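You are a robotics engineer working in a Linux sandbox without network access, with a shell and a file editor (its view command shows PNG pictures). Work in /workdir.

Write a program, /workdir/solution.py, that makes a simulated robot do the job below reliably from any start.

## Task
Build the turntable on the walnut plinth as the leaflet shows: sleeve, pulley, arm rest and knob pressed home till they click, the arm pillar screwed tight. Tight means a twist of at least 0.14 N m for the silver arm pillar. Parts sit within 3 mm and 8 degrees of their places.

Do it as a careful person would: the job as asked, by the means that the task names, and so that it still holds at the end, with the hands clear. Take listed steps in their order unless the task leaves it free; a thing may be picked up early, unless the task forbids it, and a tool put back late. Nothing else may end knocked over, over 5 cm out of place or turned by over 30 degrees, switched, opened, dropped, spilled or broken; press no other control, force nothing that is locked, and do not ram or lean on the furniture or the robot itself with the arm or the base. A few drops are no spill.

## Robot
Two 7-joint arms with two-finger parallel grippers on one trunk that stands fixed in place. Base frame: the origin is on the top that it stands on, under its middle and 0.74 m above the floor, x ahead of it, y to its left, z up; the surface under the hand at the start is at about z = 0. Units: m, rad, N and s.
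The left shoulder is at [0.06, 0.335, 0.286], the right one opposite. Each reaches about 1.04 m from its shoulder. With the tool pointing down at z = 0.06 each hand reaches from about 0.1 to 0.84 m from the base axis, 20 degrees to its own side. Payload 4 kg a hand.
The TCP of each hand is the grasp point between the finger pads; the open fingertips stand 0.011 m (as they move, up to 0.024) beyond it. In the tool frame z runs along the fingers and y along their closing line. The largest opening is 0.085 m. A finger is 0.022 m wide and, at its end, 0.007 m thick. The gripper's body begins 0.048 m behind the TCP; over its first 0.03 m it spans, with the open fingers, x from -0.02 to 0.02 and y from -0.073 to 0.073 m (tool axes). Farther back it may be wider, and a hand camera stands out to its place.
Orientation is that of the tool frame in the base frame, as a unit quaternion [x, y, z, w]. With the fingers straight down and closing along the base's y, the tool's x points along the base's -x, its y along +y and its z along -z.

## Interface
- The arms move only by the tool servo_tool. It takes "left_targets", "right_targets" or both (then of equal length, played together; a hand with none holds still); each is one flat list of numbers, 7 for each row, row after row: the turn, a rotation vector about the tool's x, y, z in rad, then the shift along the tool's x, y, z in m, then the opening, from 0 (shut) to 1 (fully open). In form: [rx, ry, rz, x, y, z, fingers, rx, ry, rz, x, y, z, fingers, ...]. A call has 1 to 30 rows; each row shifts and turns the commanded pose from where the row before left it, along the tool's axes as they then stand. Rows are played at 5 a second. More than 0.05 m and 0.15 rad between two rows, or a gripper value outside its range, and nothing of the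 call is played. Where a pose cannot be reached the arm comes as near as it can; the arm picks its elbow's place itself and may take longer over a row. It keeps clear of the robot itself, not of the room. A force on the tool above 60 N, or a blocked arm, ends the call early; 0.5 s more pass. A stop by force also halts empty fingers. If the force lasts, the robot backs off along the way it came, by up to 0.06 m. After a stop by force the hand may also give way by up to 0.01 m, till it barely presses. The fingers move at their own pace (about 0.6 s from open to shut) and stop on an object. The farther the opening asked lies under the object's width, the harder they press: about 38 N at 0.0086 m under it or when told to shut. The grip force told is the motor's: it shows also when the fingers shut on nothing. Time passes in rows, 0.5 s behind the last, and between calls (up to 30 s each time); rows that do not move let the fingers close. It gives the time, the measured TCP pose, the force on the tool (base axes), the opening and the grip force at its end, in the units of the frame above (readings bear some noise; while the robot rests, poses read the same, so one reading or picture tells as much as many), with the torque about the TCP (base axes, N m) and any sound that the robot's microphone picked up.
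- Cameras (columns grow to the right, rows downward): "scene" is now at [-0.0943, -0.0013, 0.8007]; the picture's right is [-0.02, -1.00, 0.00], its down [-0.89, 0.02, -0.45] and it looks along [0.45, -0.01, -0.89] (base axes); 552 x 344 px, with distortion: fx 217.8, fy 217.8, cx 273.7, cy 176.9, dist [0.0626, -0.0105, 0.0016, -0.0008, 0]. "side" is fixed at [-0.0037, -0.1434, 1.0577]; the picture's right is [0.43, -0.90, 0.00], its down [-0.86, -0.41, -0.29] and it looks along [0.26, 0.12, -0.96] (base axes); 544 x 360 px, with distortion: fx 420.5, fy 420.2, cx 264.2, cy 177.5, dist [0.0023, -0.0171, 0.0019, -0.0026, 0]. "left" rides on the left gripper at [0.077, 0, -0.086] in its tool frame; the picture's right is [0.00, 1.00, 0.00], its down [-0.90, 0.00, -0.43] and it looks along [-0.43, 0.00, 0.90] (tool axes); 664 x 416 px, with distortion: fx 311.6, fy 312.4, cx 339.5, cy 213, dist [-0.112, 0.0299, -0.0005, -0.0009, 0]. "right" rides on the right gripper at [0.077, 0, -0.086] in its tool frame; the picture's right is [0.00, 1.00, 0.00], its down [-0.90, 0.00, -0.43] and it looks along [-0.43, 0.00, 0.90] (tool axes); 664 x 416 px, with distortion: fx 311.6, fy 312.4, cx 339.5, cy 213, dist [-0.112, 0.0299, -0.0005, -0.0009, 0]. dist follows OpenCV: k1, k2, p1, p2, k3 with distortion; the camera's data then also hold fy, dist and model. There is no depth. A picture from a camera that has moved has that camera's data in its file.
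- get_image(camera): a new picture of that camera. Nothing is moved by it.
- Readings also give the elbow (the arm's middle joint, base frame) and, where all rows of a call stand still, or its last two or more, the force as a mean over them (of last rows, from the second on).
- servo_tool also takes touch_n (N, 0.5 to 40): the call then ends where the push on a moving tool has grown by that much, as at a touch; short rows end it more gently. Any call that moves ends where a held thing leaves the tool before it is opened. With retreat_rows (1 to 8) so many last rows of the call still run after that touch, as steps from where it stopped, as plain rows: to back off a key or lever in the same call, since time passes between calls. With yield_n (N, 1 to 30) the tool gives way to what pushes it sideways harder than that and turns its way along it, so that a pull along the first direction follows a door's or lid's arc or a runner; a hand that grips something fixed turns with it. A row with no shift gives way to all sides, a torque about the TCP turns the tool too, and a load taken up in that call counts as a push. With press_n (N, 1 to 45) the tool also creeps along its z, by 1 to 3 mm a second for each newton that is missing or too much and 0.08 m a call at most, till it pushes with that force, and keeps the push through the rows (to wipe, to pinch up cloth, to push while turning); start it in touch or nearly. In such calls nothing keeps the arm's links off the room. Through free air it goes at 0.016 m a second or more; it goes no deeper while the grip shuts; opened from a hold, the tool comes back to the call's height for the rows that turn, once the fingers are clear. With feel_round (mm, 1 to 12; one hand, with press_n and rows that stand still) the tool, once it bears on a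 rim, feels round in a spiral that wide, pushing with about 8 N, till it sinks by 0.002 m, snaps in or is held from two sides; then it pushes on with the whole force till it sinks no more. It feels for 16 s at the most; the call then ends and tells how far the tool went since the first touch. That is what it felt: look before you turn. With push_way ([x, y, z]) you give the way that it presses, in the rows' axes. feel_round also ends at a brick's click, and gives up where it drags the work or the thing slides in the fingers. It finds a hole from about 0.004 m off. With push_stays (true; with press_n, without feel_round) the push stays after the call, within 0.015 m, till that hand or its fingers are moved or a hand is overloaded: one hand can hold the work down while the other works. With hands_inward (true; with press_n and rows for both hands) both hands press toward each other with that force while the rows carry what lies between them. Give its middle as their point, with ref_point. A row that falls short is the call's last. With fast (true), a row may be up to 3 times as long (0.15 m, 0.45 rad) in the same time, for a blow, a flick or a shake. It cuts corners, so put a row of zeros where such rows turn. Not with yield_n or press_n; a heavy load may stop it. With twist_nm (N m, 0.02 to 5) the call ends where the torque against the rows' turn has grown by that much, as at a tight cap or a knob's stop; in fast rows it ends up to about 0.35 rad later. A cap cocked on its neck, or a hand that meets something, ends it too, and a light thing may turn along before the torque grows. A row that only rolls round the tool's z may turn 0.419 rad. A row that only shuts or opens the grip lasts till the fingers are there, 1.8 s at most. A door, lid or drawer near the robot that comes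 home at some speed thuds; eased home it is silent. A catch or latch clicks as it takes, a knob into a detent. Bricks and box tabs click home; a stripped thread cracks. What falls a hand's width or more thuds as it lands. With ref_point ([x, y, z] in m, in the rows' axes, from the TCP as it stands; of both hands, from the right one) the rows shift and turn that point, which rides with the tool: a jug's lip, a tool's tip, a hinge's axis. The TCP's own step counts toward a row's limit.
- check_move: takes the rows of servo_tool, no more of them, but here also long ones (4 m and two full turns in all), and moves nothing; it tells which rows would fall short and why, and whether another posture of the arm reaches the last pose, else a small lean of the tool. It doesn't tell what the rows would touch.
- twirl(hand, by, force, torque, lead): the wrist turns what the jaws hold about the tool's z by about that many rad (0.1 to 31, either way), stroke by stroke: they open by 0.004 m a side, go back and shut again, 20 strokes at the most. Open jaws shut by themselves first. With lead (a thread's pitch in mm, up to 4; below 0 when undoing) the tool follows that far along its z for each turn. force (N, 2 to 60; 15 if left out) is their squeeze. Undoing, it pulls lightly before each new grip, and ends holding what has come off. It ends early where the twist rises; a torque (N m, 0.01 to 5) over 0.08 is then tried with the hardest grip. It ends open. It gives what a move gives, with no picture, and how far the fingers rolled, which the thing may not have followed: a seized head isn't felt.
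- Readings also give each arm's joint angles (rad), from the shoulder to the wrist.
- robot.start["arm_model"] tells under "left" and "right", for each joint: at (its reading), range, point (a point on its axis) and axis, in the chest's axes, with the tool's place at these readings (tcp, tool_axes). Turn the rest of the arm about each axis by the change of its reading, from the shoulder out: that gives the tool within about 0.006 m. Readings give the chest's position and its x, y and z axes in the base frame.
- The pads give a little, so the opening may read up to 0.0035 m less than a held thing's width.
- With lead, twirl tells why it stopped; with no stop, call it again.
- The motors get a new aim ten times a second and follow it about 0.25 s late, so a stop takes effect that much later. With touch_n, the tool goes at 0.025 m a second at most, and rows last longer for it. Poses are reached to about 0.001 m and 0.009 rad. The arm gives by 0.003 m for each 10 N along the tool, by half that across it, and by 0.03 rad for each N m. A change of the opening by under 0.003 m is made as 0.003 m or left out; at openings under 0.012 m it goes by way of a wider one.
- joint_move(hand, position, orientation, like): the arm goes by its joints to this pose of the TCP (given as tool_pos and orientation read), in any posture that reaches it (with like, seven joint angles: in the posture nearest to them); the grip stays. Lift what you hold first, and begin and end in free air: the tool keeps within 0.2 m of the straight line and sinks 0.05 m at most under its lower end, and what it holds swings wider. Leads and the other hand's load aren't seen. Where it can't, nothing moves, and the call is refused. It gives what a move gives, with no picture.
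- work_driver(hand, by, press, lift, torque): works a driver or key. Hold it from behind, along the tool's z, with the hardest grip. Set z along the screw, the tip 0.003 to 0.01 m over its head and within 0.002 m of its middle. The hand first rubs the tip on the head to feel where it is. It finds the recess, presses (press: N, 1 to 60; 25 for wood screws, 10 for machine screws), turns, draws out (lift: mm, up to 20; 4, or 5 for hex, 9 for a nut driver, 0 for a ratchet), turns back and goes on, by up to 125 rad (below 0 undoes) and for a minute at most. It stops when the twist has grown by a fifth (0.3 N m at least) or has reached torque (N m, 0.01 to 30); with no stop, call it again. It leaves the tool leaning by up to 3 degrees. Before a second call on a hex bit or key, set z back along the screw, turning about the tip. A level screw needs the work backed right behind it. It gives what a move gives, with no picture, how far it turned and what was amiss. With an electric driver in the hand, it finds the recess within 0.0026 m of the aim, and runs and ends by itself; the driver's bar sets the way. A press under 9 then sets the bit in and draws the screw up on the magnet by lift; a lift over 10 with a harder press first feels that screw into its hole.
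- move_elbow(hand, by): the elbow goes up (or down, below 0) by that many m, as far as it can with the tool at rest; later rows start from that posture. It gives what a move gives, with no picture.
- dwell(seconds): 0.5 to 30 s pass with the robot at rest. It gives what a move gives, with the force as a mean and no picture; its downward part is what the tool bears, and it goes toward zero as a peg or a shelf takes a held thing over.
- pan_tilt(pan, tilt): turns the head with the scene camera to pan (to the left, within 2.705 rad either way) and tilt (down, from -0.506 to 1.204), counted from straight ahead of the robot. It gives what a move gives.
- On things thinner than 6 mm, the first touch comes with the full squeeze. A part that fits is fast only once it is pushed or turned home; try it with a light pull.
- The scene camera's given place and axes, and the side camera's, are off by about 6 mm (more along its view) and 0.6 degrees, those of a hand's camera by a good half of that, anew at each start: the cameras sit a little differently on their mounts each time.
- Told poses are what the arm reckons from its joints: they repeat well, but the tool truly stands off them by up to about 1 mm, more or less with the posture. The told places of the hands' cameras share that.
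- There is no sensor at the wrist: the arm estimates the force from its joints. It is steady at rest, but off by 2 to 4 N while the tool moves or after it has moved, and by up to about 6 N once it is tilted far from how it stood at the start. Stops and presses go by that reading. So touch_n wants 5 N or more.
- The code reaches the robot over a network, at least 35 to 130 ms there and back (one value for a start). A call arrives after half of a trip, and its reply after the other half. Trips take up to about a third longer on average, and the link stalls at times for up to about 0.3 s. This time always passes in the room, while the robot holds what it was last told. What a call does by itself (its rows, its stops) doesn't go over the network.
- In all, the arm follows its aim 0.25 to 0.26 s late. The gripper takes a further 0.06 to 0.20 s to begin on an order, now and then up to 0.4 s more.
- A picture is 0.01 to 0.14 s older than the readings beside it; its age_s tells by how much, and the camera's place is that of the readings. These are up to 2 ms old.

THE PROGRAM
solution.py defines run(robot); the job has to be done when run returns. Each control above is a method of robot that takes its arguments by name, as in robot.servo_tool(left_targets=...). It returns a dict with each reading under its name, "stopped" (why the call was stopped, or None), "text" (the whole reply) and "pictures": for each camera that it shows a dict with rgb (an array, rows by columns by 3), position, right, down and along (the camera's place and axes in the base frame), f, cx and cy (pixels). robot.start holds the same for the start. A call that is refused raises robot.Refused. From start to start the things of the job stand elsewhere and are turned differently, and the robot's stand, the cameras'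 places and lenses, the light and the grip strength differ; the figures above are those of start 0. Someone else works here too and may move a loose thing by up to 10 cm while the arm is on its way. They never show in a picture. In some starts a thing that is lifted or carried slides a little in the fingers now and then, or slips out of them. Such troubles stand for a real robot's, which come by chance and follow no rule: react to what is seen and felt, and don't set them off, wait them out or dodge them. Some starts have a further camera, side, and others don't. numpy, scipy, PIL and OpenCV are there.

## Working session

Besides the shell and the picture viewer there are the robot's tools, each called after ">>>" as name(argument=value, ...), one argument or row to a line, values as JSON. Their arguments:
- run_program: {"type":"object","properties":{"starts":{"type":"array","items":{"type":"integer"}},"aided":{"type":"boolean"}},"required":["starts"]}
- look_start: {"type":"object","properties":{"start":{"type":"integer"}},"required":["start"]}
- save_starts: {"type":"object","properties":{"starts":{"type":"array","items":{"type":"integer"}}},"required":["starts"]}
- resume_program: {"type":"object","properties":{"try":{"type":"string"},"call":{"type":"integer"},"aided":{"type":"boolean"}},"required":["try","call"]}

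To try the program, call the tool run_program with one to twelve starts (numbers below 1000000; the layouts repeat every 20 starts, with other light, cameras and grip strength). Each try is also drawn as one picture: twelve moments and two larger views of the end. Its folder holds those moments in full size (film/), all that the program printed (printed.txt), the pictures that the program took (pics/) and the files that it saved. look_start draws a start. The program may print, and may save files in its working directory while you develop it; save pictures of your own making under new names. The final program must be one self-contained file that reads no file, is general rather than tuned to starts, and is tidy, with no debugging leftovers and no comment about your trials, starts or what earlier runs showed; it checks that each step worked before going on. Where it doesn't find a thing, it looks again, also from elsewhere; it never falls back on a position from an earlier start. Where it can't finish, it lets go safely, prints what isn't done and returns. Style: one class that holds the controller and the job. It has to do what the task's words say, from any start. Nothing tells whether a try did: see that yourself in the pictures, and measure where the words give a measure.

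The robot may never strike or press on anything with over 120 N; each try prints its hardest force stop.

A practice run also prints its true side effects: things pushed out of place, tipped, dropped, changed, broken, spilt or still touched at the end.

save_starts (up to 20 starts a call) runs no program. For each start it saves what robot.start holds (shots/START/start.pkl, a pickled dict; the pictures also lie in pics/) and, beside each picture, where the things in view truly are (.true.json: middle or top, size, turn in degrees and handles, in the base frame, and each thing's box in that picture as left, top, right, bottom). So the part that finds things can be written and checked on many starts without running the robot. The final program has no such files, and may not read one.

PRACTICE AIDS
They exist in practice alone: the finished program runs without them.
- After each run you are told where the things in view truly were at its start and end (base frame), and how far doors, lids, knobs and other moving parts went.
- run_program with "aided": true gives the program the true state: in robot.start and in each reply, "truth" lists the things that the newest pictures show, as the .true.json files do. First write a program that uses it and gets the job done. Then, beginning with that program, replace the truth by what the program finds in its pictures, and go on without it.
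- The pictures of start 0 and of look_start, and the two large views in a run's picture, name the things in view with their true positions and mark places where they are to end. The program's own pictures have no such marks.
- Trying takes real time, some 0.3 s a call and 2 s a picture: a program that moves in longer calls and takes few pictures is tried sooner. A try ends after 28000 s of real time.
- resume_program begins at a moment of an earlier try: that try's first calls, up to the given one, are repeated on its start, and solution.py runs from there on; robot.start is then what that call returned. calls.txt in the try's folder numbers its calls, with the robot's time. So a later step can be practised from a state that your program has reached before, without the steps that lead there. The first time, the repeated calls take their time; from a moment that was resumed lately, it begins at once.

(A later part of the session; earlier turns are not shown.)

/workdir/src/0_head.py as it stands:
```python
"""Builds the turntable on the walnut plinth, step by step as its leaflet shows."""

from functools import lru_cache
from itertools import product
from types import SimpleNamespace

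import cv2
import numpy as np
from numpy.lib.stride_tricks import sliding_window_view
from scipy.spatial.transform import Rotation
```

```bash
cd /workdir && ls -la . src dev && wc -l src/*.py && cat build.sh
```

```text
.:
total 3752
drwxr-xr-x 10 agent agent    4096 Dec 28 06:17 .
drwxr-xr-x 22 root  root     4096 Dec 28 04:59 ..
drwxr-xr-x  2 agent agent    4096 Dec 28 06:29 __pycache__
-rw-r--r--  1 agent agent   84651 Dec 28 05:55 all.pkl
-rwxr-xr-x  1 agent agent     317 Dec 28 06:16 build.sh
-rw-r--r--  1 agent agent    5882 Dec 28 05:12 cams003.pkl
-rw-r--r--  1 agent agent 3417734 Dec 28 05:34 colours.pkl
-rw-r--r--  1 agent agent   81455 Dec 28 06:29 core.py
drwxr-xr-x  2 agent agent    4096 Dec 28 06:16 dev
-rw-r--r--  1 agent agent   19780 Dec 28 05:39 fits008.pkl
-rw-r--r--  1 agent agent    2447 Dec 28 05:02 lib0.py
-rw-r--r--  1 agent agent    1583 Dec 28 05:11 m1.py
-rw-r--r--  1 agent agent    3253 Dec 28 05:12 m2.py
-rw-r--r--  1 agent agent    2658 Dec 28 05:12 m3.py
-rw-r--r--  1 agent agent    5967 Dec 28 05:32 match.py
-rw-r--r--  1 agent agent    3094 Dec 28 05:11 meas.py
-rw-r--r--  1 agent agent    2118 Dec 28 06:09 off.py
drwxr-xr-x  2 agent agent    4096 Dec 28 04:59 pics
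-rwxr-xr-x  1 agent agent     289 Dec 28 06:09 resume.sh
drwxr-xr-x 39 agent agent    4096 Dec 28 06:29 runs
drwxr-xr-x 22 agent agent    4096 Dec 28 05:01 shots
-rw-r--r--  1 agent agent     292 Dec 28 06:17 show.py
-rw-r--r--  1 agent agent   98208 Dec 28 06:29 solution.py
drwxr-xr-x  2 agent agent    4096 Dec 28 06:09 src
drwxr-xr-x  3 agent agent    4096 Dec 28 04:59 start0
-rw-r--r--  1 agent agent    1133 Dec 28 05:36 t1.py
-rw-r--r--  1 agent agent    1294 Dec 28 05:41 t2.py
-rw-r--r--  1 agent agent     849 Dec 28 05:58 t3.py
-rw-r--r--  1 agent agent    1720 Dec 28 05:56 t4.py
-rw-r--r--  1 agent agent    1078 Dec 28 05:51 t5.py
-rw-r--r--  1 agent agent    1542 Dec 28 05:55 t6.py
-rw-r--r--  1 agent agent     373 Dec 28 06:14 t7.py
drwxr-xr-x  2 agent agent    4096 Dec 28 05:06 v
-rw-r--r--  1 agent agent    1108 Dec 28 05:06 vz.py

dev:
total 32
drwxr-xr-x  2 agent agent 4096 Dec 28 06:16 .
drwxr-xr-x 10 agent agent 4096 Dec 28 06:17 ..
-rw-r--r--  1 agent agent 3551 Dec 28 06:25 base.py
-rw-r--r--  1 agent agent 1861 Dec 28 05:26 survey.py
-rw-r--r--  1 agent agent  954 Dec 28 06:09 x1.py
-rw-r--r--  1 agent agent  583 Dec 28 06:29 x2.py
-rw-r--r--  1 agent agent  250 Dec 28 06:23 x3.py
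-rw-r--r--  1 agent agent 3960 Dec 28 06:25 xlib.py

src:
total 112
drwxr-xr-x  2 agent agent  4096 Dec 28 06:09 .
drwxr-xr-x 10 agent agent  4096 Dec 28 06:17 ..
-rw-r--r--  1 agent agent   314 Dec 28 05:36 0_head.py
-rw-r--r--  1 agent agent 11480 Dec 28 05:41 a_geo.py
-rw-r--r--  1 agent agent 13889 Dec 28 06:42 b_models.py
-rw-r--r--  1 agent agent 15570 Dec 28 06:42 c_move.py
-rw-r--r--  1 agent agent 14909 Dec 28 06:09 d_see.py
-rw-r--r--  1 agent agent 16087 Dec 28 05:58 e_find.py
-rw-r--r--  1 agent agent  7918 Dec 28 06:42 f_plan.py
-rw-r--r--  1 agent agent 12018 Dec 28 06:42 g_hands.py
-rw-r--r--  1 agent agent    54 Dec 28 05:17 z_run.py
   11 src/0_head.py
  261 src/a_geo.py
  249 src/b_models.py
  282 src/c_move.py
  258 src/d_see.py
  249 src/e_find.py
  123 src/f_plan.py
  238 src/g_hands.py
    4 src/z_run.py
 1675 total
#!/bin/bash
# usage: build.sh [devfile]   (no arg = final)
cd /workdir
cat src/0_head.py src/[a-y]_*.py > /tmp/core.py
if [ -z "$1" ]; then cat /tmp/core.py src/z_run.py > solution.py; else cat /tmp/core.py dev/base.py dev/xlib.py dev/$1.py > solution.py; fi
cp /tmp/core.py core.py
python3 -m py_compile solution.py
```

```bash
cd /workdir && cat src/0_head.py src/a_geo.py src/b_models.py
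```

```text
"""Builds the turntable on the walnut plinth, step by step as its leaflet shows."""

from functools import lru_cache
from itertools import product
from types import SimpleNamespace

import cv2
import numpy as np
from numpy.lib.stride_tricks import sliding_window_view
from scipy.spatial.transform import Rotation

# ---------------------------------------------------------------- geometry

MM = 0.001
EX, EY, EZ = np.eye(3)


def unit(v):
    v = np.asarray(v, float)
    return v / np.maximum(np.linalg.norm(v, axis=-1, keepdims=True), 1e-12)


def turn(vector):
    """The rotation matrix of a rotation vector."""
    return cv2.Rodrigues(np.asarray(vector, float))[0]


def turn_vector(matrix):
    return Rotation.from_matrix(matrix).as_rotvec()


def frame(rotation=None, origin=(0, 0, 0)):
    pose = np.eye(4)
    if rotation is not None:
        pose[:3, :3] = rotation
    pose[:3, 3] = origin
    return pose


def inverse(pose):
    return frame(pose[:3, :3].T, -pose[:3, :3].T @ pose[:3, 3])


def carry(pose, points):
    return np.asarray(points, float) @ pose[:3, :3].T + pose[:3, 3]


def shifted(pose, by):
    return frame(pose[:3, :3], pose[:3, 3] + by)


def nudged(pose, step):
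    """The pose moved by step[:3] and turned about its own origin by step[3:]."""
    return frame(turn(step[3:6]) @ pose[:3, :3], pose[:3, 3] + step[:3])


def swing(start, end):
    """The least rotation that takes one direction to another."""
    axis = np.cross(start, end)
    angle = np.arctan2(np.linalg.norm(axis), np.dot(start, end))
    if np.linalg.norm(axis) < 1e-9:
        axis = np.cross(start, EX if abs(start[0]) < 0.9 else EY)
    return turn(unit(axis) * angle)


def angle_between(a, b):
    return float(np.arccos(np.clip(np.dot(unit(a), unit(b)), -1, 1)))


def heading(angle):
    return np.array([np.cos(angle), np.sin(angle), 0.0])


def directions(count):
    """Directions spread evenly over the sphere, straight up and down among them."""
    z = 1 - (2 * np.arange(count) + 1) / count
    angle = np.arange(count) * np.pi * (3 - 5 ** 0.5)
    return np.vstack([EZ, -EZ, np.c_[np.sqrt(1 - z * z) * np.cos(angle), np.sqrt(1 - z * z) * np.sin(angle), z]])


def cylinder(diameter, low, high, x=0, y=0):
    """An upright cylinder; sizes in mm."""
    return SimpleNamespace(round=True, pose=frame(None, np.array([x, y, (low + high) / 2]) * MM),
                           half=np.array([diameter, diameter, high - low]) * MM / 2)


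def rod(diameter, start, end):
    """A cylinder between two points; sizes in mm."""
    start, end = np.array(start) * MM, np.array(end) * MM
    return SimpleNamespace(round=True, pose=frame(swing(EZ, unit(end - start)), (start + end) / 2),
                           half=np.array([diameter * MM, diameter * MM, np.linalg.norm(end - start)]) / 2)


def block(xs, ys, zs, rotation=None):
    """A box from its extents in mm, turned about the origin if need be."""
    ends = np.sort(np.array([xs, ys, zs], float), axis=1) * MM
    return SimpleNamespace(round=False, pose=frame(rotation) @ frame(None, ends.mean(1)),
                           half=(ends[:, 1] - ends[:, 0]) / 2)


def placed(solids, pose):
    return [SimpleNamespace(round=s.round, pose=pose @ s.pose, half=s.half) for s in solids]


def distance(solids, points):
    """How far each point lies outside the nearest of the solids (negative inside)."""
    best = np.full(points.shape[:-1], np.inf)
    for solid in solids:
        local = np.abs((points - solid.pose[:3, 3]) @ solid.pose[:3, :3])
        if solid.round:
            over = np.stack([np.hypot(local[..., 0], local[..., 1]), local[..., 2]], -1) - solid.half[1:]
        else:
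            over = local - solid.half
        outside = np.sqrt((np.maximum(over, 0) ** 2).sum(-1))
        best = np.minimum(best, outside + np.minimum(over.max(-1), 0))
    return best


def hidden(solids, points, eye, grow=-0.00015):
    """Which points have one of the solids between them and the eye."""
    covered = np.zeros(len(points), bool)
    for solid in solids:
        start = (points - solid.pose[:3, 3]) @ solid.pose[:3, :3]
        way = (eye - points) @ solid.pose[:3, :3] + 1e-12
        half = np.maximum(solid.half + grow, 1e-5)
        one, two = (-half - start) / way, (half - start) / way
        near, far = np.minimum(one, two).max(1), np.maximum(one, two).min(1)
        if solid.round:
            a = (way[:, :2] ** 2).sum(1)
            b = (way[:, :2] * start[:, :2]).sum(1)
            root = b * b - a * ((start[:, :2] ** 2).sum(1) - half[0] ** 2)
            span = np.sqrt(np.maximum(root, 0))
            near = np.maximum(near, (-b - span) / a)
            far = np.where(root > 0, np.minimum(far, (-b + span) / a), -1)
        covered |= (far > np.maximum(near, 0)) & (near < 1)
    return covered


def ring(diameter, z, x=0, y=0, spacing=2.0, count=None):
    """Points on a level circle, each followed by its tangent; sizes in mm."""
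    count = count or int(np.clip(np.pi * diameter / spacing, 12, 72))
    angle = (np.arange(count) + 0.5) * 2 * np.pi / count
    cos, sin, zero = np.cos(angle), np.sin(angle), np.zeros(count)
    points = np.c_[x + cos * diameter / 2, y + sin * diameter / 2, z + zero] * MM
    return np.c_[points, -sin, cos, zero]


def stroke(start, end, spacing=2.0):
    """Points on a straight edge, each followed by its tangent; sizes in mm."""
    start, end = np.array(start, float), np.array(end, float)
    count = int(np.clip(np.linalg.norm(end - start) / spacing, 1, 30))
    points = start + (end - start) * ((np.arange(count) + 0.5) / count)[:, None]
    return np.c_[points * MM, np.tile(unit(end - start), (count, 1))]


def solid_edges(solid):
    size = solid.half / MM
    if solid.round:
        edges = [ring(2 * size[0], side * size[2]) for side in (-1, 1)]
    else:
        corners = np.array(list(product((-1, 1), repeat=3)))
        edges = [stroke(a * size, b * size) for a, b in product(corners, corners)
                 if np.abs(b - a).sum() == (b - a).sum() == 2]
    edges = np.vstack(edges)
    return np.c_[carry(solid.pose, edges[:, :3]), edges[:, 3:] @ solid.pose[:3, :3].T]


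def model(solids, marks=(), **facts):
    """A thing's solids, the edges that a picture can show of it, and what else is known."""
    edges = np.vstack([solid_edges(s) for s in solids] + list(marks))
    return SimpleNamespace(solids=solids, marks=marks, edges=edges, **facts)


def outline(thing, eye):
    """All edges of a model, with the flanks of its cylinders as they lie for this eye."""
    edges = [thing.edges]
    for solid in thing.solids:
        if solid.round:
            local = (eye - solid.pose[:3, 3]) @ solid.pose[:3, :3]
            radius, half = solid.half[0], solid.half[2]
            spread = np.arccos(min(1.0, radius / max(np.hypot(local[0], local[1]), 1e-9)))
            count = int(np.clip(half / (0.75 * MM), 1, 30))
            along = ((np.arange(count) + 0.5) / count * 2 - 1)[:, None] * half * EZ
            for side in (-1, 1):
                foot = radius * heading(np.arctan2(local[1], local[0]) + side * spread)
                edges.append(np.c_[carry(solid.pose, foot + along), np.tile(solid.pose[:3, 2], (count, 1))])
    return np.vstack(edges)


# ---------------------------------------------------------------- pictures

def project(lens, points):
    """Pixels of points given in the camera's frame."""
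    depth = np.maximum(points[..., 2], 1e-3)
    x, y = points[..., 0] / depth, points[..., 1] / depth
    k1, k2, p1, p2, k3 = lens.dist
    r = np.minimum(x * x + y * y, 4.0)
    bend = 1 + r * (k1 + r * (k2 + r * k3))
    return np.stack([lens.fx * (x * bend + 2 * p1 * x * y + p2 * (r + 2 * x * x)) + lens.cx,
                     lens.fy * (y * bend + p1 * (r + 2 * y * y) + 2 * p2 * x * y) + lens.cy], -1)


def in_picture(lens, pixels, border=4):
    return ((pixels > border) & (pixels < np.array(lens.size) - 1 - border)).all(-1)


def sample(image, pixels):
    """The image's values at an array of pixels, interpolated."""
    flat = pixels.reshape(-1, 2).astype(np.float32)
    count = len(flat)
    flat = np.vstack([flat, np.zeros((256 - count % 256, 2), np.float32)]).reshape(-1, 256, 2)
    values = cv2.remap(image, flat, None, cv2.INTER_LINEAR, borderMode=cv2.BORDER_REPLICATE)
    return values.reshape(-1, *image.shape[2:])[:count].reshape(pixels.shape[:-1] + image.shape[2:])


def edge_pixels(lens, to_camera, edges):
    """Where edge points fall in the picture, and the edges' normals there."""
    pixels = project(lens, carry(to_camera, edges[:, :3]))
    along = unit(project(lens, carry(to_camera, edges[:, :3] + 1e-4 * edges[:, 3:])) - pixels)
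    return pixels, along[:, ::-1] * (1, -1)


def find_edges(image, pixels, normals, reach):
    """For each point, the offset along its normal to the likeliest edge, and that edge's contrast."""
    offsets = np.arange(-reach - 1.5, reach + 1.51, 0.5)
    line = pixels[:, None] + offsets[None, :, None] * normals[:, None]
    aside = (normals[:, ::-1] * (1, -1))[:, None]
    profile = sum(sample(image, line + k * aside) for k in (-1.2, 0, 1.2)) / 3
    slope = np.linalg.norm(profile[:, 2:] - profile[:, :-2], axis=-1)
    before, here, after = slope[:, :-2], slope[:, 1:-1], slope[:, 2:]
    offsets = offsets[2:-2]
    merit = np.sqrt(here) * np.exp(-(offsets / reach) ** 2) * ((here >= before) & (here >= after))
    rows, best = np.arange(len(pixels)), merit.argmax(1)
    before, here, after = before[rows, best], here[rows, best], after[rows, best]
    fine = 0.25 * (before - after) / np.minimum(before - 2 * here + after, -1e-6)
    return offsets[best] + np.clip(fine, -0.25, 0.25), here * (merit[rows, best] > 0)


def doubled(vectors):
    """Plane vectors with their angles doubled, so that opposite ones are alike."""
    x, y = vectors[..., 0], vectors[..., 1]
    return np.stack([x * x - y * y, 2 * x * y], -1)


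def edge_field(image):
    """For each pixel, the doubled direction across its edge; its length tells how sure the edge is."""
    slopes = np.stack([cv2.Sobel(image, -1, k, 1 - k, scale=0.125) for k in (1, 0)], -1)
    return doubled(slopes).mean(2) / ((slopes ** 2).sum(-1).mean(2) + 12)[..., None]


def ramp(values, low, high):
    return np.clip((values - low) / (high - low), 0, 1)


def materials(image, field):
    """How much each pixel looks like each of the kit's materials."""
    small = cv2.medianBlur(cv2.resize(image, None, fx=0.25, fy=0.25, interpolation=cv2.INTER_AREA).astype(np.uint8), 39)
    here = np.log(image + 8)
    lighter = here[..., 1] - np.log(cv2.resize(small[..., 1].astype(np.float32), image.shape[1::-1]) + 8)
    warm, gold = here[..., 0] - here[..., 1], here[..., 1] - here[..., 2]
    grey = (np.abs(warm - 0.04) < 0.09) & (np.abs(gold - 0.06) < 0.11) & (image[..., 1] > 80) & (image[..., 0] < 240)
    warm, gold = (hue - (np.percentile(hue[grey], 40) if grey.mean() > 0.02 else 0.05) for hue in (warm, gold))
    yellow = ramp(gold - 1.3 * warm, 0.15, 0.4) * ramp(warm + (image[..., 0] > 245), 0, 0.1)
    teal = ramp(0.3 * np.minimum(gold, 0.4) - warm, 0.08, 0.2) * (image[..., 0] < 245)
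    red = ramp(warm - gold, 0.15, 0.35)
    plain = (1 - yellow) * (1 - teal) * (1 - ramp(gold, 0.4, 0.55))
    dark = ramp(-lighter, 0.25, 0.7) * plain
    glare = 0.6 * ramp(image[..., 1], 235, 250) * ramp(lighter, 0.05, 0.25)
    cream = ramp(warm + gold, 0.05, 0.11) * ramp(-gold, -0.25, -0.18) * ramp(lighter, -0.6, -0.25) * (1 - red)
    steel = ramp(cv2.GaussianBlur(np.hypot(*field.transpose(2, 0, 1)), (0, 0), 2.5), 0.1, 0.45) * plain * (1 - 0.5 * dark)
    return {"brass": np.maximum(yellow, glare), "yellow": yellow, "teal": teal, "dark": dark, "steel": steel,
            "rubber": np.maximum(0.7 * dark, red), "cream": np.maximum(cream, glare)}

# ---------------------------------------------------------------- the kit (mm)

BOARD_TOP, PLINTH_TOP = 9, 51
# Places on the plinth, from the middle of its footprint: x away from the robot, y to the left.
BEARING, IDLER_STUD, MOTOR = (8, 27), (35, 63), (50.9, 84.2)
REST_HOLE, ARM_STUD, KNOB_SHAFT = (-30, -112), (58, -112), (-80, 120)

DECK = model([block((-105, 105), (-145, 145), (25, PLINTH_TOP))],
             [ring(16.2, PLINTH_TOP, *BEARING), ring(8.2, PLINTH_TOP, *REST_HOLE)])
PLINTH = model(DECK.solids + [cylinder(13.8, 51, 62, *IDLER_STUD), cylinder(5.2, 62, 75, *IDLER_STUD),
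                              cylinder(4.3, 51, 63, *MOTOR), cylinder(7, 51, 63, *ARM_STUD),
                              cylinder(5.9, 51, 64, *KNOB_SHAFT)],
               [ring(16.2, PLINTH_TOP, *BEARING), ring(8.2, PLINTH_TOP, *REST_HOLE)])
# The project board with its collars, the tonearm's cradle and the platter's battens, about the plinth.
BOARD = model([block((-152, 128), (-420, 420), (0, BOARD_TOP)),
               cylinder(32, 9, 26, -110.5, -255), cylinder(26, 9, 33, 88, -320), cylinder(24, 9, 24, -110, -385),
               cylinder(20, 9, 21, 58, -195), block((-52, -42), (-207, -183), (9, 32)),
               block((-67, -57), (215, 385), (9, 17)), block((33, 43), (215, 385), (9, 17))])
LEAFLET_LEAN = np.arctan2(193, 265)
LEAFLET = model([block((-2, 2), (-216, 216), (0, 326), turn(LEAFLET_LEAN * EY))])
LEAFLET_STAND = [block((120, 200), (-210, 210), (0, 170))]
# What stands round the table, about the plinth.
SURROUNDINGS = [block((430, 900), (-900, 900), (0, 450)), block((-200, 450), (-1100, -770), (0, 600)),
                block((-200, 450), (800, 1100), (0, 600)), block((-90, 160), (430, 685), (0, 110))]


def turned_part(material, sections, marks=(), extra=(), grip=0, tilts=(0, 90), reversible=False):
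    """A part made of coaxial cylinders (diameter, low, high), with z up as it is to be fitted.

    grip: the section that the jaws take; tilts: how it comes to rest on a flat top, in degrees."""
    part = model([cylinder(*s) for s in sections] + list(extra), marks, material=material, sections=sections,
                 grip=sections[grip], tilts=np.radians(tilts), reversible=reversible, keyed=bool(extra),
                 spins=np.arange(24) * np.pi / 12)
    part.middle = np.mean(max(sections, key=lambda s: s[0] ** 2 * (s[2] - s[1]))[1:]) * MM * EZ
    part.radius = np.linalg.norm(part.edges[:, :3] - part.middle, axis=1).max()
    return part


def platter_model():
    spokes = [turn(k * 2 * np.pi / 3 * EZ) for k in range(3)]
    rim = [block((68, 89.5), (-11.5, 11.5), (0, 9), turn(k * np.pi / 12 * EZ)) for k in range(24)]
    edges = [ring(d, 9.3, count=72) for d in (179.8, 174.2, 144.6, 136)] + [ring(7.2, 9), ring(52, 9)]
    edges += [stroke(r @ (27, y, 9), r @ (66, y, 9)) for r in spokes for y in (-8, 8)]
    solids = [cylinder(52, 0, 9)] + [block((24, 70), (-8, 8), (0, 9), r) for r in spokes] + rim
    return SimpleNamespace(solids=solids, edges=np.vstack(edges), grip=(52, 0, 9), middle=0.0045 * EZ, radius=0.09,
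                           reversible=False, keyed=True, tilts=np.zeros(1), spins=np.arange(3) * 2 * np.pi / 3)


PARTS = {
    "pulley": turned_part("brass", [(15.6, 0, 21)], [ring(5.3, 0), ring(5.3, 21)], reversible=True),
    "sleeve": turned_part("brass", [(15.2, 0, 16), (27.2, 16, 27)], [ring(9.6, 27)], grip=1, tilts=(0, 70, 180)),
    "hub": turned_part("cream", [(8, 0, 22), (52, 22, 40), (6.8, 40, 73.5)], grip=1, tilts=(0, 44, 124)),
    "idler": turned_part("rubber", [(35, 0, 12)], [ring(d, z) for d in (6, 16) for z in (0, 12)], reversible=True),
    "pillar": turned_part("steel", [(25.7, 0, 13), (20, 13, 34.5), (5.7, 34.5, 47.5)], grip=1, tilts=(0, 98)),
    "knob": turned_part("teal", [(23, 0, 18)], [ring(6.5, 0)], tilts=(0, 90, 180)),
    "rest": turned_part("dark", [(7.6, 0, 11.6), (15.5, 11.6, 51)], grip=1, tilts=(90,),
                        extra=[block((-4, 4), (s * 5.4, s * 9), (51, 61.5)) for s in (-1, 1)]),
    "counterweight": turned_part("brass", [(25.4, 0, 12)], [ring(5.8, 0), ring(5.8, 12)], reversible=True),
    "adapter": turned_part("yellow", [(37.7, 0, 10)], [ring(7, 0), ring(7, 10)], reversible=True),
    "weight": turned_part("dark", [(41.5, 0, 15.6), (21.6, 15.6, 28)], [ring(7.5, 0)], tilts=(0, 90, 130, 180)),
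    "platter": platter_model(),
    "tonearm": model([cylinder(23.6, 0, 19), rod(7, (-11, 0, 12), (-120, 0, 12)),
                      block((-152, -120), (-8.7, 8.7), (11, 15.3)), block((-149.5, -130), (-7, 7), (1.3, 11)),
                      block((11, 40), (-6.6, 6.6), (3, 7)), cylinder(5.6, 7, 23.5, 29.2)],
                     grip=(23.6, 0, 19), middle=np.array([-0.056, 0, 0.012]), radius=0.097, reversible=False, keyed=True,
                     tilts=np.zeros(1), spins=np.zeros(1)),
}


def fitting(name, place, seat, entry, fastening=None, on=None):
    """Where a part goes: the heights of its foot when it is home and when it meets its pin or hole."""
    return name, SimpleNamespace(seat=np.array([*place, seat]) * MM, depth=(entry - seat) * MM, fastening=fastening, on=on)


# In the leaflet's order.
STEPS = dict([fitting("pulley", MOTOR, 51, 63, "click"), fitting("sleeve", BEARING, 35, 51, "click"),
              fitting("hub", BEARING, 40, 62, on="sleeve"), fitting("idler", IDLER_STUD, 62, 75),
              fitting("pillar", ARM_STUD, 51, 63, "thread"), fitting("knob", KNOB_SHAFT, 51, 64, "click"),
              fitting("rest", REST_HOLE, 39.4, 51, "click"), fitting("platter", BEARING, 80, 113.5, on="hub"),
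              fitting("tonearm", ARM_STUD, 85.5, 98.5, on="pillar"),
              fitting("counterweight", (ARM_STUD[0] + 29.2, ARM_STUD[1]), 92.5, 109, on="tonearm"),
              fitting("adapter", BEARING, 89, 113.5, on="platter"), fitting("weight", BEARING, 99, 113.5, on="adapter")])

THREAD_PITCH, THREAD_LENGTH, PILLAR_TWIST = 1.25, 0.005, 0.2

GRID = 0.004
SMALL_PARTS = tuple(name for name, part in PARTS.items() if hasattr(part, "sections"))


@lru_cache(None)
def aspect(name, degrees):
    """What a small part shows to an eye at this angle from its axis: edges, and points spread over its area."""
    part = PARTS[name]
    sight = turn(np.radians(degrees) * EY)
    eye = part.middle + 0.25 * sight[:, 2]
    edges = outline(model([s for s in part.solids if s.round], part.marks), eye)
    grid = np.mgrid[-10:11, -10:11].reshape(2, -1).T * part.radius / 10 @ sight[:, :2].T
    behind = part.middle + grid + 0.3 * (part.middle + grid - eye)
    return (edges[~hidden(part.solids, edges[:, :3], eye)] - np.r_[part.middle, 0, 0, 0],
            grid[hidden(part.solids, behind, eye, -0.0006)])


def facing(axis, toward):
    """The rotation with its z along the axis and its x as near as can be to the other direction."""
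    toward = toward + (6e-7, 6.4e-7, 4.8e-7)
    x, y, z = axis
    ahead = toward - axis * (axis @ toward)
    a, b, c = ahead / np.sqrt(ahead @ ahead)
    return np.array([[a, y * c - z * b, x], [b, z * a - x * c, y], [c, x * b - y * a, z]])


def lowest(thing, pose):
    return carry(pose, thing.edges[:, :3])[:, 2].min()


# ---------------------------------------------------------------- the robot

HANDS = ("right", "left")
OPEN = 0.085
CAMERA_AXIS = unit([-0.43, 0, 0.9028])
CAMERA_MOUNT = frame(np.c_[EY, np.cross(CAMERA_AXIS, EY), CAMERA_AXIS], (0.077, 0, -0.086))
MAST = [cylinder(105, 0, 60), block((-40, 80), (-28, 28), (0, 150)), rod(56, (0, 0, 100), (-110, 0, 800))]


def tool_turn(azimuth, lean=0.0):
    """Fingers down; the camera looks toward the azimuth, and leaning brings it down."""
    return turn(azimuth * EZ) @ turn(-lean * EY) @ np.diag([-1.0, 1.0, -1.0])


def fingertip(opening):
    """How far the fingertips stand beyond the TCP."""
    return np.sqrt(0.0575 ** 2 - (opening / 2 - 0.0055) ** 2) - 0.033


def finger_solids(opening):
    """The fingers as they hide things from the hand's camera, in the tool's frame."""
    gap, tip = opening / 2 / MM, fingertip(opening) / MM
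    return [block((-w, w), (s * (gap + a), s * (gap + b)), (tip - c, tip - d)) for s in (-1, 1)
            for w, a, b, c, d in ((12, -0.3, 9, 38, -1), (13, 6, 15, 40, 5), (21, -8, 36, 90, 38))]


def hand_spheres(opening):
    """Spheres (x, y, z, radius) in the tool's frame that stand for the gripper and its camera."""
    gap, tip = opening / 2 / MM, fingertip(opening) / MM
    outer = (63 + 0.24 * gap - 9, -65 - 0.65 * gap)
    knuckle = (gap + 19, tip - 48)
    balls = []
    for s in (-1, 1):
        balls += [(x, s * (gap + y), tip, 0) for x in np.linspace(-11, 11, 5) for y in (0, 7.5)]
        balls += [(x, s * (gap + y), tip - z, 0) for x in (-11, 11) for y in (0, 7.5) for z in (5, 11, 20, 32)]
        balls += [(x, s * (gap + 8), tip - z, 5) for x in (-4, 4) for z in (11, 20, 29)]
        balls += [(x, s * (gap + 8), tip - 44, 8) for x in (-8, 8)]
        balls += [(x, s * (knuckle[0] + (outer[0] - knuckle[0]) * k), knuckle[1] + (outer[1] - knuckle[1]) * k, 12)
                  for x in (-8, 8) for k in (0, 0.33, 0.67, 1)]
        balls += [(0, s * 18, -72, 24), (60, s * 26, -152, 26)]
    balls += [(0, 0, -105, 42), (0, 0, -135, 42), (0, 0, -170, 42), (0, 0, -215, 44), (0, 0, -262, 48),
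              (0, 0, -310, 56), (-38, 0, -99, 21), (-38, 0, -112, 21), (83, 0, -101, 21), (55, 0, -115, 13)]
    return np.array(balls, float) * MM


def hold_set(found, spins):
    """Holds (the tool's pose in the part's frame, width, lean, merit), each to be tried at these spins."""
    return SimpleNamespace(**dict(zip(("tools", "widths", "leans", "merits"), map(np.array, zip(*found)))), spins=spins)


def tips_at(point, azimuth, lean, width):
    """The tool's pose with the middle between its fingertips at a point."""
    rotation = tool_turn(azimuth, lean)
    return frame(rotation, point - fingertip(width) * rotation[:, 2])


@lru_cache(None)
def holds(name):
    """The ways to take a part."""
    part = PARTS[name]
    width, low, high = np.array(part.grip) * MM
    middle, half = (low + high) / 2, (high - low) / 2
    if name == "platter":
        ways = product((0, np.pi), np.radians([0, 10, -10]), (0.0065, 0.008), (0.001, 0.0025))
    elif name == "tonearm":
        ways = product((0, np.pi), np.radians([0, 15, -15]), (0,), (0.004, 0.008))
    else:
        leans = np.radians([0, 15, 30, 38, 45, 52, 60, 70, 80, 90])
        ways = [(0, lean, ahead * np.sign(lean), middle + z * np.sign(np.cos(lean)))
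                for lean in np.unique(np.r_[leans, -leans, np.pi - leans, leans[1:] - np.pi].round(6))
                for ahead in ((0,) if abs(np.sin(lean)) < 0.3 else (-0.002, 0.001, 0.0035, 0.0055))
                for z in np.arange(-half - 0.002, half - 0.003, max(0.002, half / 3))]
    found, spheres = [], hand_spheres(width + 0.002)
    for azimuth, lean, ahead, z in ways:
        tool = tips_at(np.array([ahead, 0, z]), azimuth, lean, width)
        across, _, along = carry(inverse(tool), np.linspace(low, high, 41)[:, None] * EZ).T
        inset = np.minimum(0.011 - np.abs(across), fingertip(width) - along)
        contact = 2 * half * np.mean((inset > 0.001) & (along > fingertip(width) - 0.035))
        gap = (distance(part.solids, carry(tool, spheres[:, :3])) - spheres[:, 3]).min()
        if contact > 0.0045 and inset.max() > 0.0025 and gap > 0.0004:
            found.append((tool, width, lean, -0.008 / min(contact, 0.014) - 0.005 / min(inset.max(), 0.008)))
    if name in ("pulley", "knob"):
        for side, aside, ahead in product((1, -1), (0, 0.005, -0.005), (0.003, 0.0055)):
            tool = frame(np.c_[side * EY, side * EZ, EX], (ahead - fingertip(2 * half), aside, middle))
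            found.append((tool, 2 * half, np.pi / 2, -2.4))
    return hold_set(found, part.spins)


def top_holds(height, width, spins):
    """Poses from above with the fingertips at a height on a part's axis: to press on it, or to take a fork."""
    return hold_set([(tips_at(height * EZ, azimuth, lean, width), width, lean, -2 * abs(lean))
                     for azimuth, lean in product((0, np.pi), (0, 0.2, -0.2))], spins)


def body_spheres(thing):
    """Points on a thing's edges, as spheres without size."""
    points = np.vstack([solid_edges(s)[::3, :3] for s in thing.solids])
    return np.c_[points, np.zeros(len(points))][::1 + len(points) // 150]


def clearance(solids, points, radii, most=0.03):
    """For each set of spheres, their gaps to the nearest solid, counted up to `most`."""
    gaps = np.zeros(points.shape[:2]) + most
    reach = (radii + most)[:, None]
    low, high = points.min(0) - reach, points.max(0) + reach
    for solid in solids:
        middle, extent = solid.pose[:3, 3], np.abs(solid.pose[:3, :3]) @ solid.half
        near = np.nonzero(((middle + extent > low) & (middle - extent < high)).all(1))[0]
        if len(near):
            rows, columns = np.nonzero(points[:, near, 2] < middle[2] + extent[2] + reach[near, 0])
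            columns = near[columns]
            close = (np.abs(points[rows, columns] - middle) < extent + reach[columns]).all(1)
            rows, columns = rows[close], columns[close]
            gaps[rows, columns] = np.minimum(gaps[rows, columns], distance([solid], points[rows, columns]) - radii[columns])
    return gaps


def carry_all(poses, points):
    return points @ poses[:, :3, :3].transpose(0, 2, 1) + poses[:, None, :3, 3]


def between(start, end, share):
    spin = turn_vector(start[:3, :3].T @ end[:3, :3])
    return frame(start[:3, :3] @ turn(spin * share), start[:3, 3] + (end[:3, 3] - start[:3, 3]) * share)


def apart(one, two):
    """The distance and the angle between two poses."""
    return np.linalg.norm(one[:3, 3] - two[:3, 3]), np.linalg.norm(turn_vector(one[:3, :3].T @ two[:3, :3]))


class Setback(Exception):
    """Something did not go as planned; the step is begun again from a fresh look."""
```

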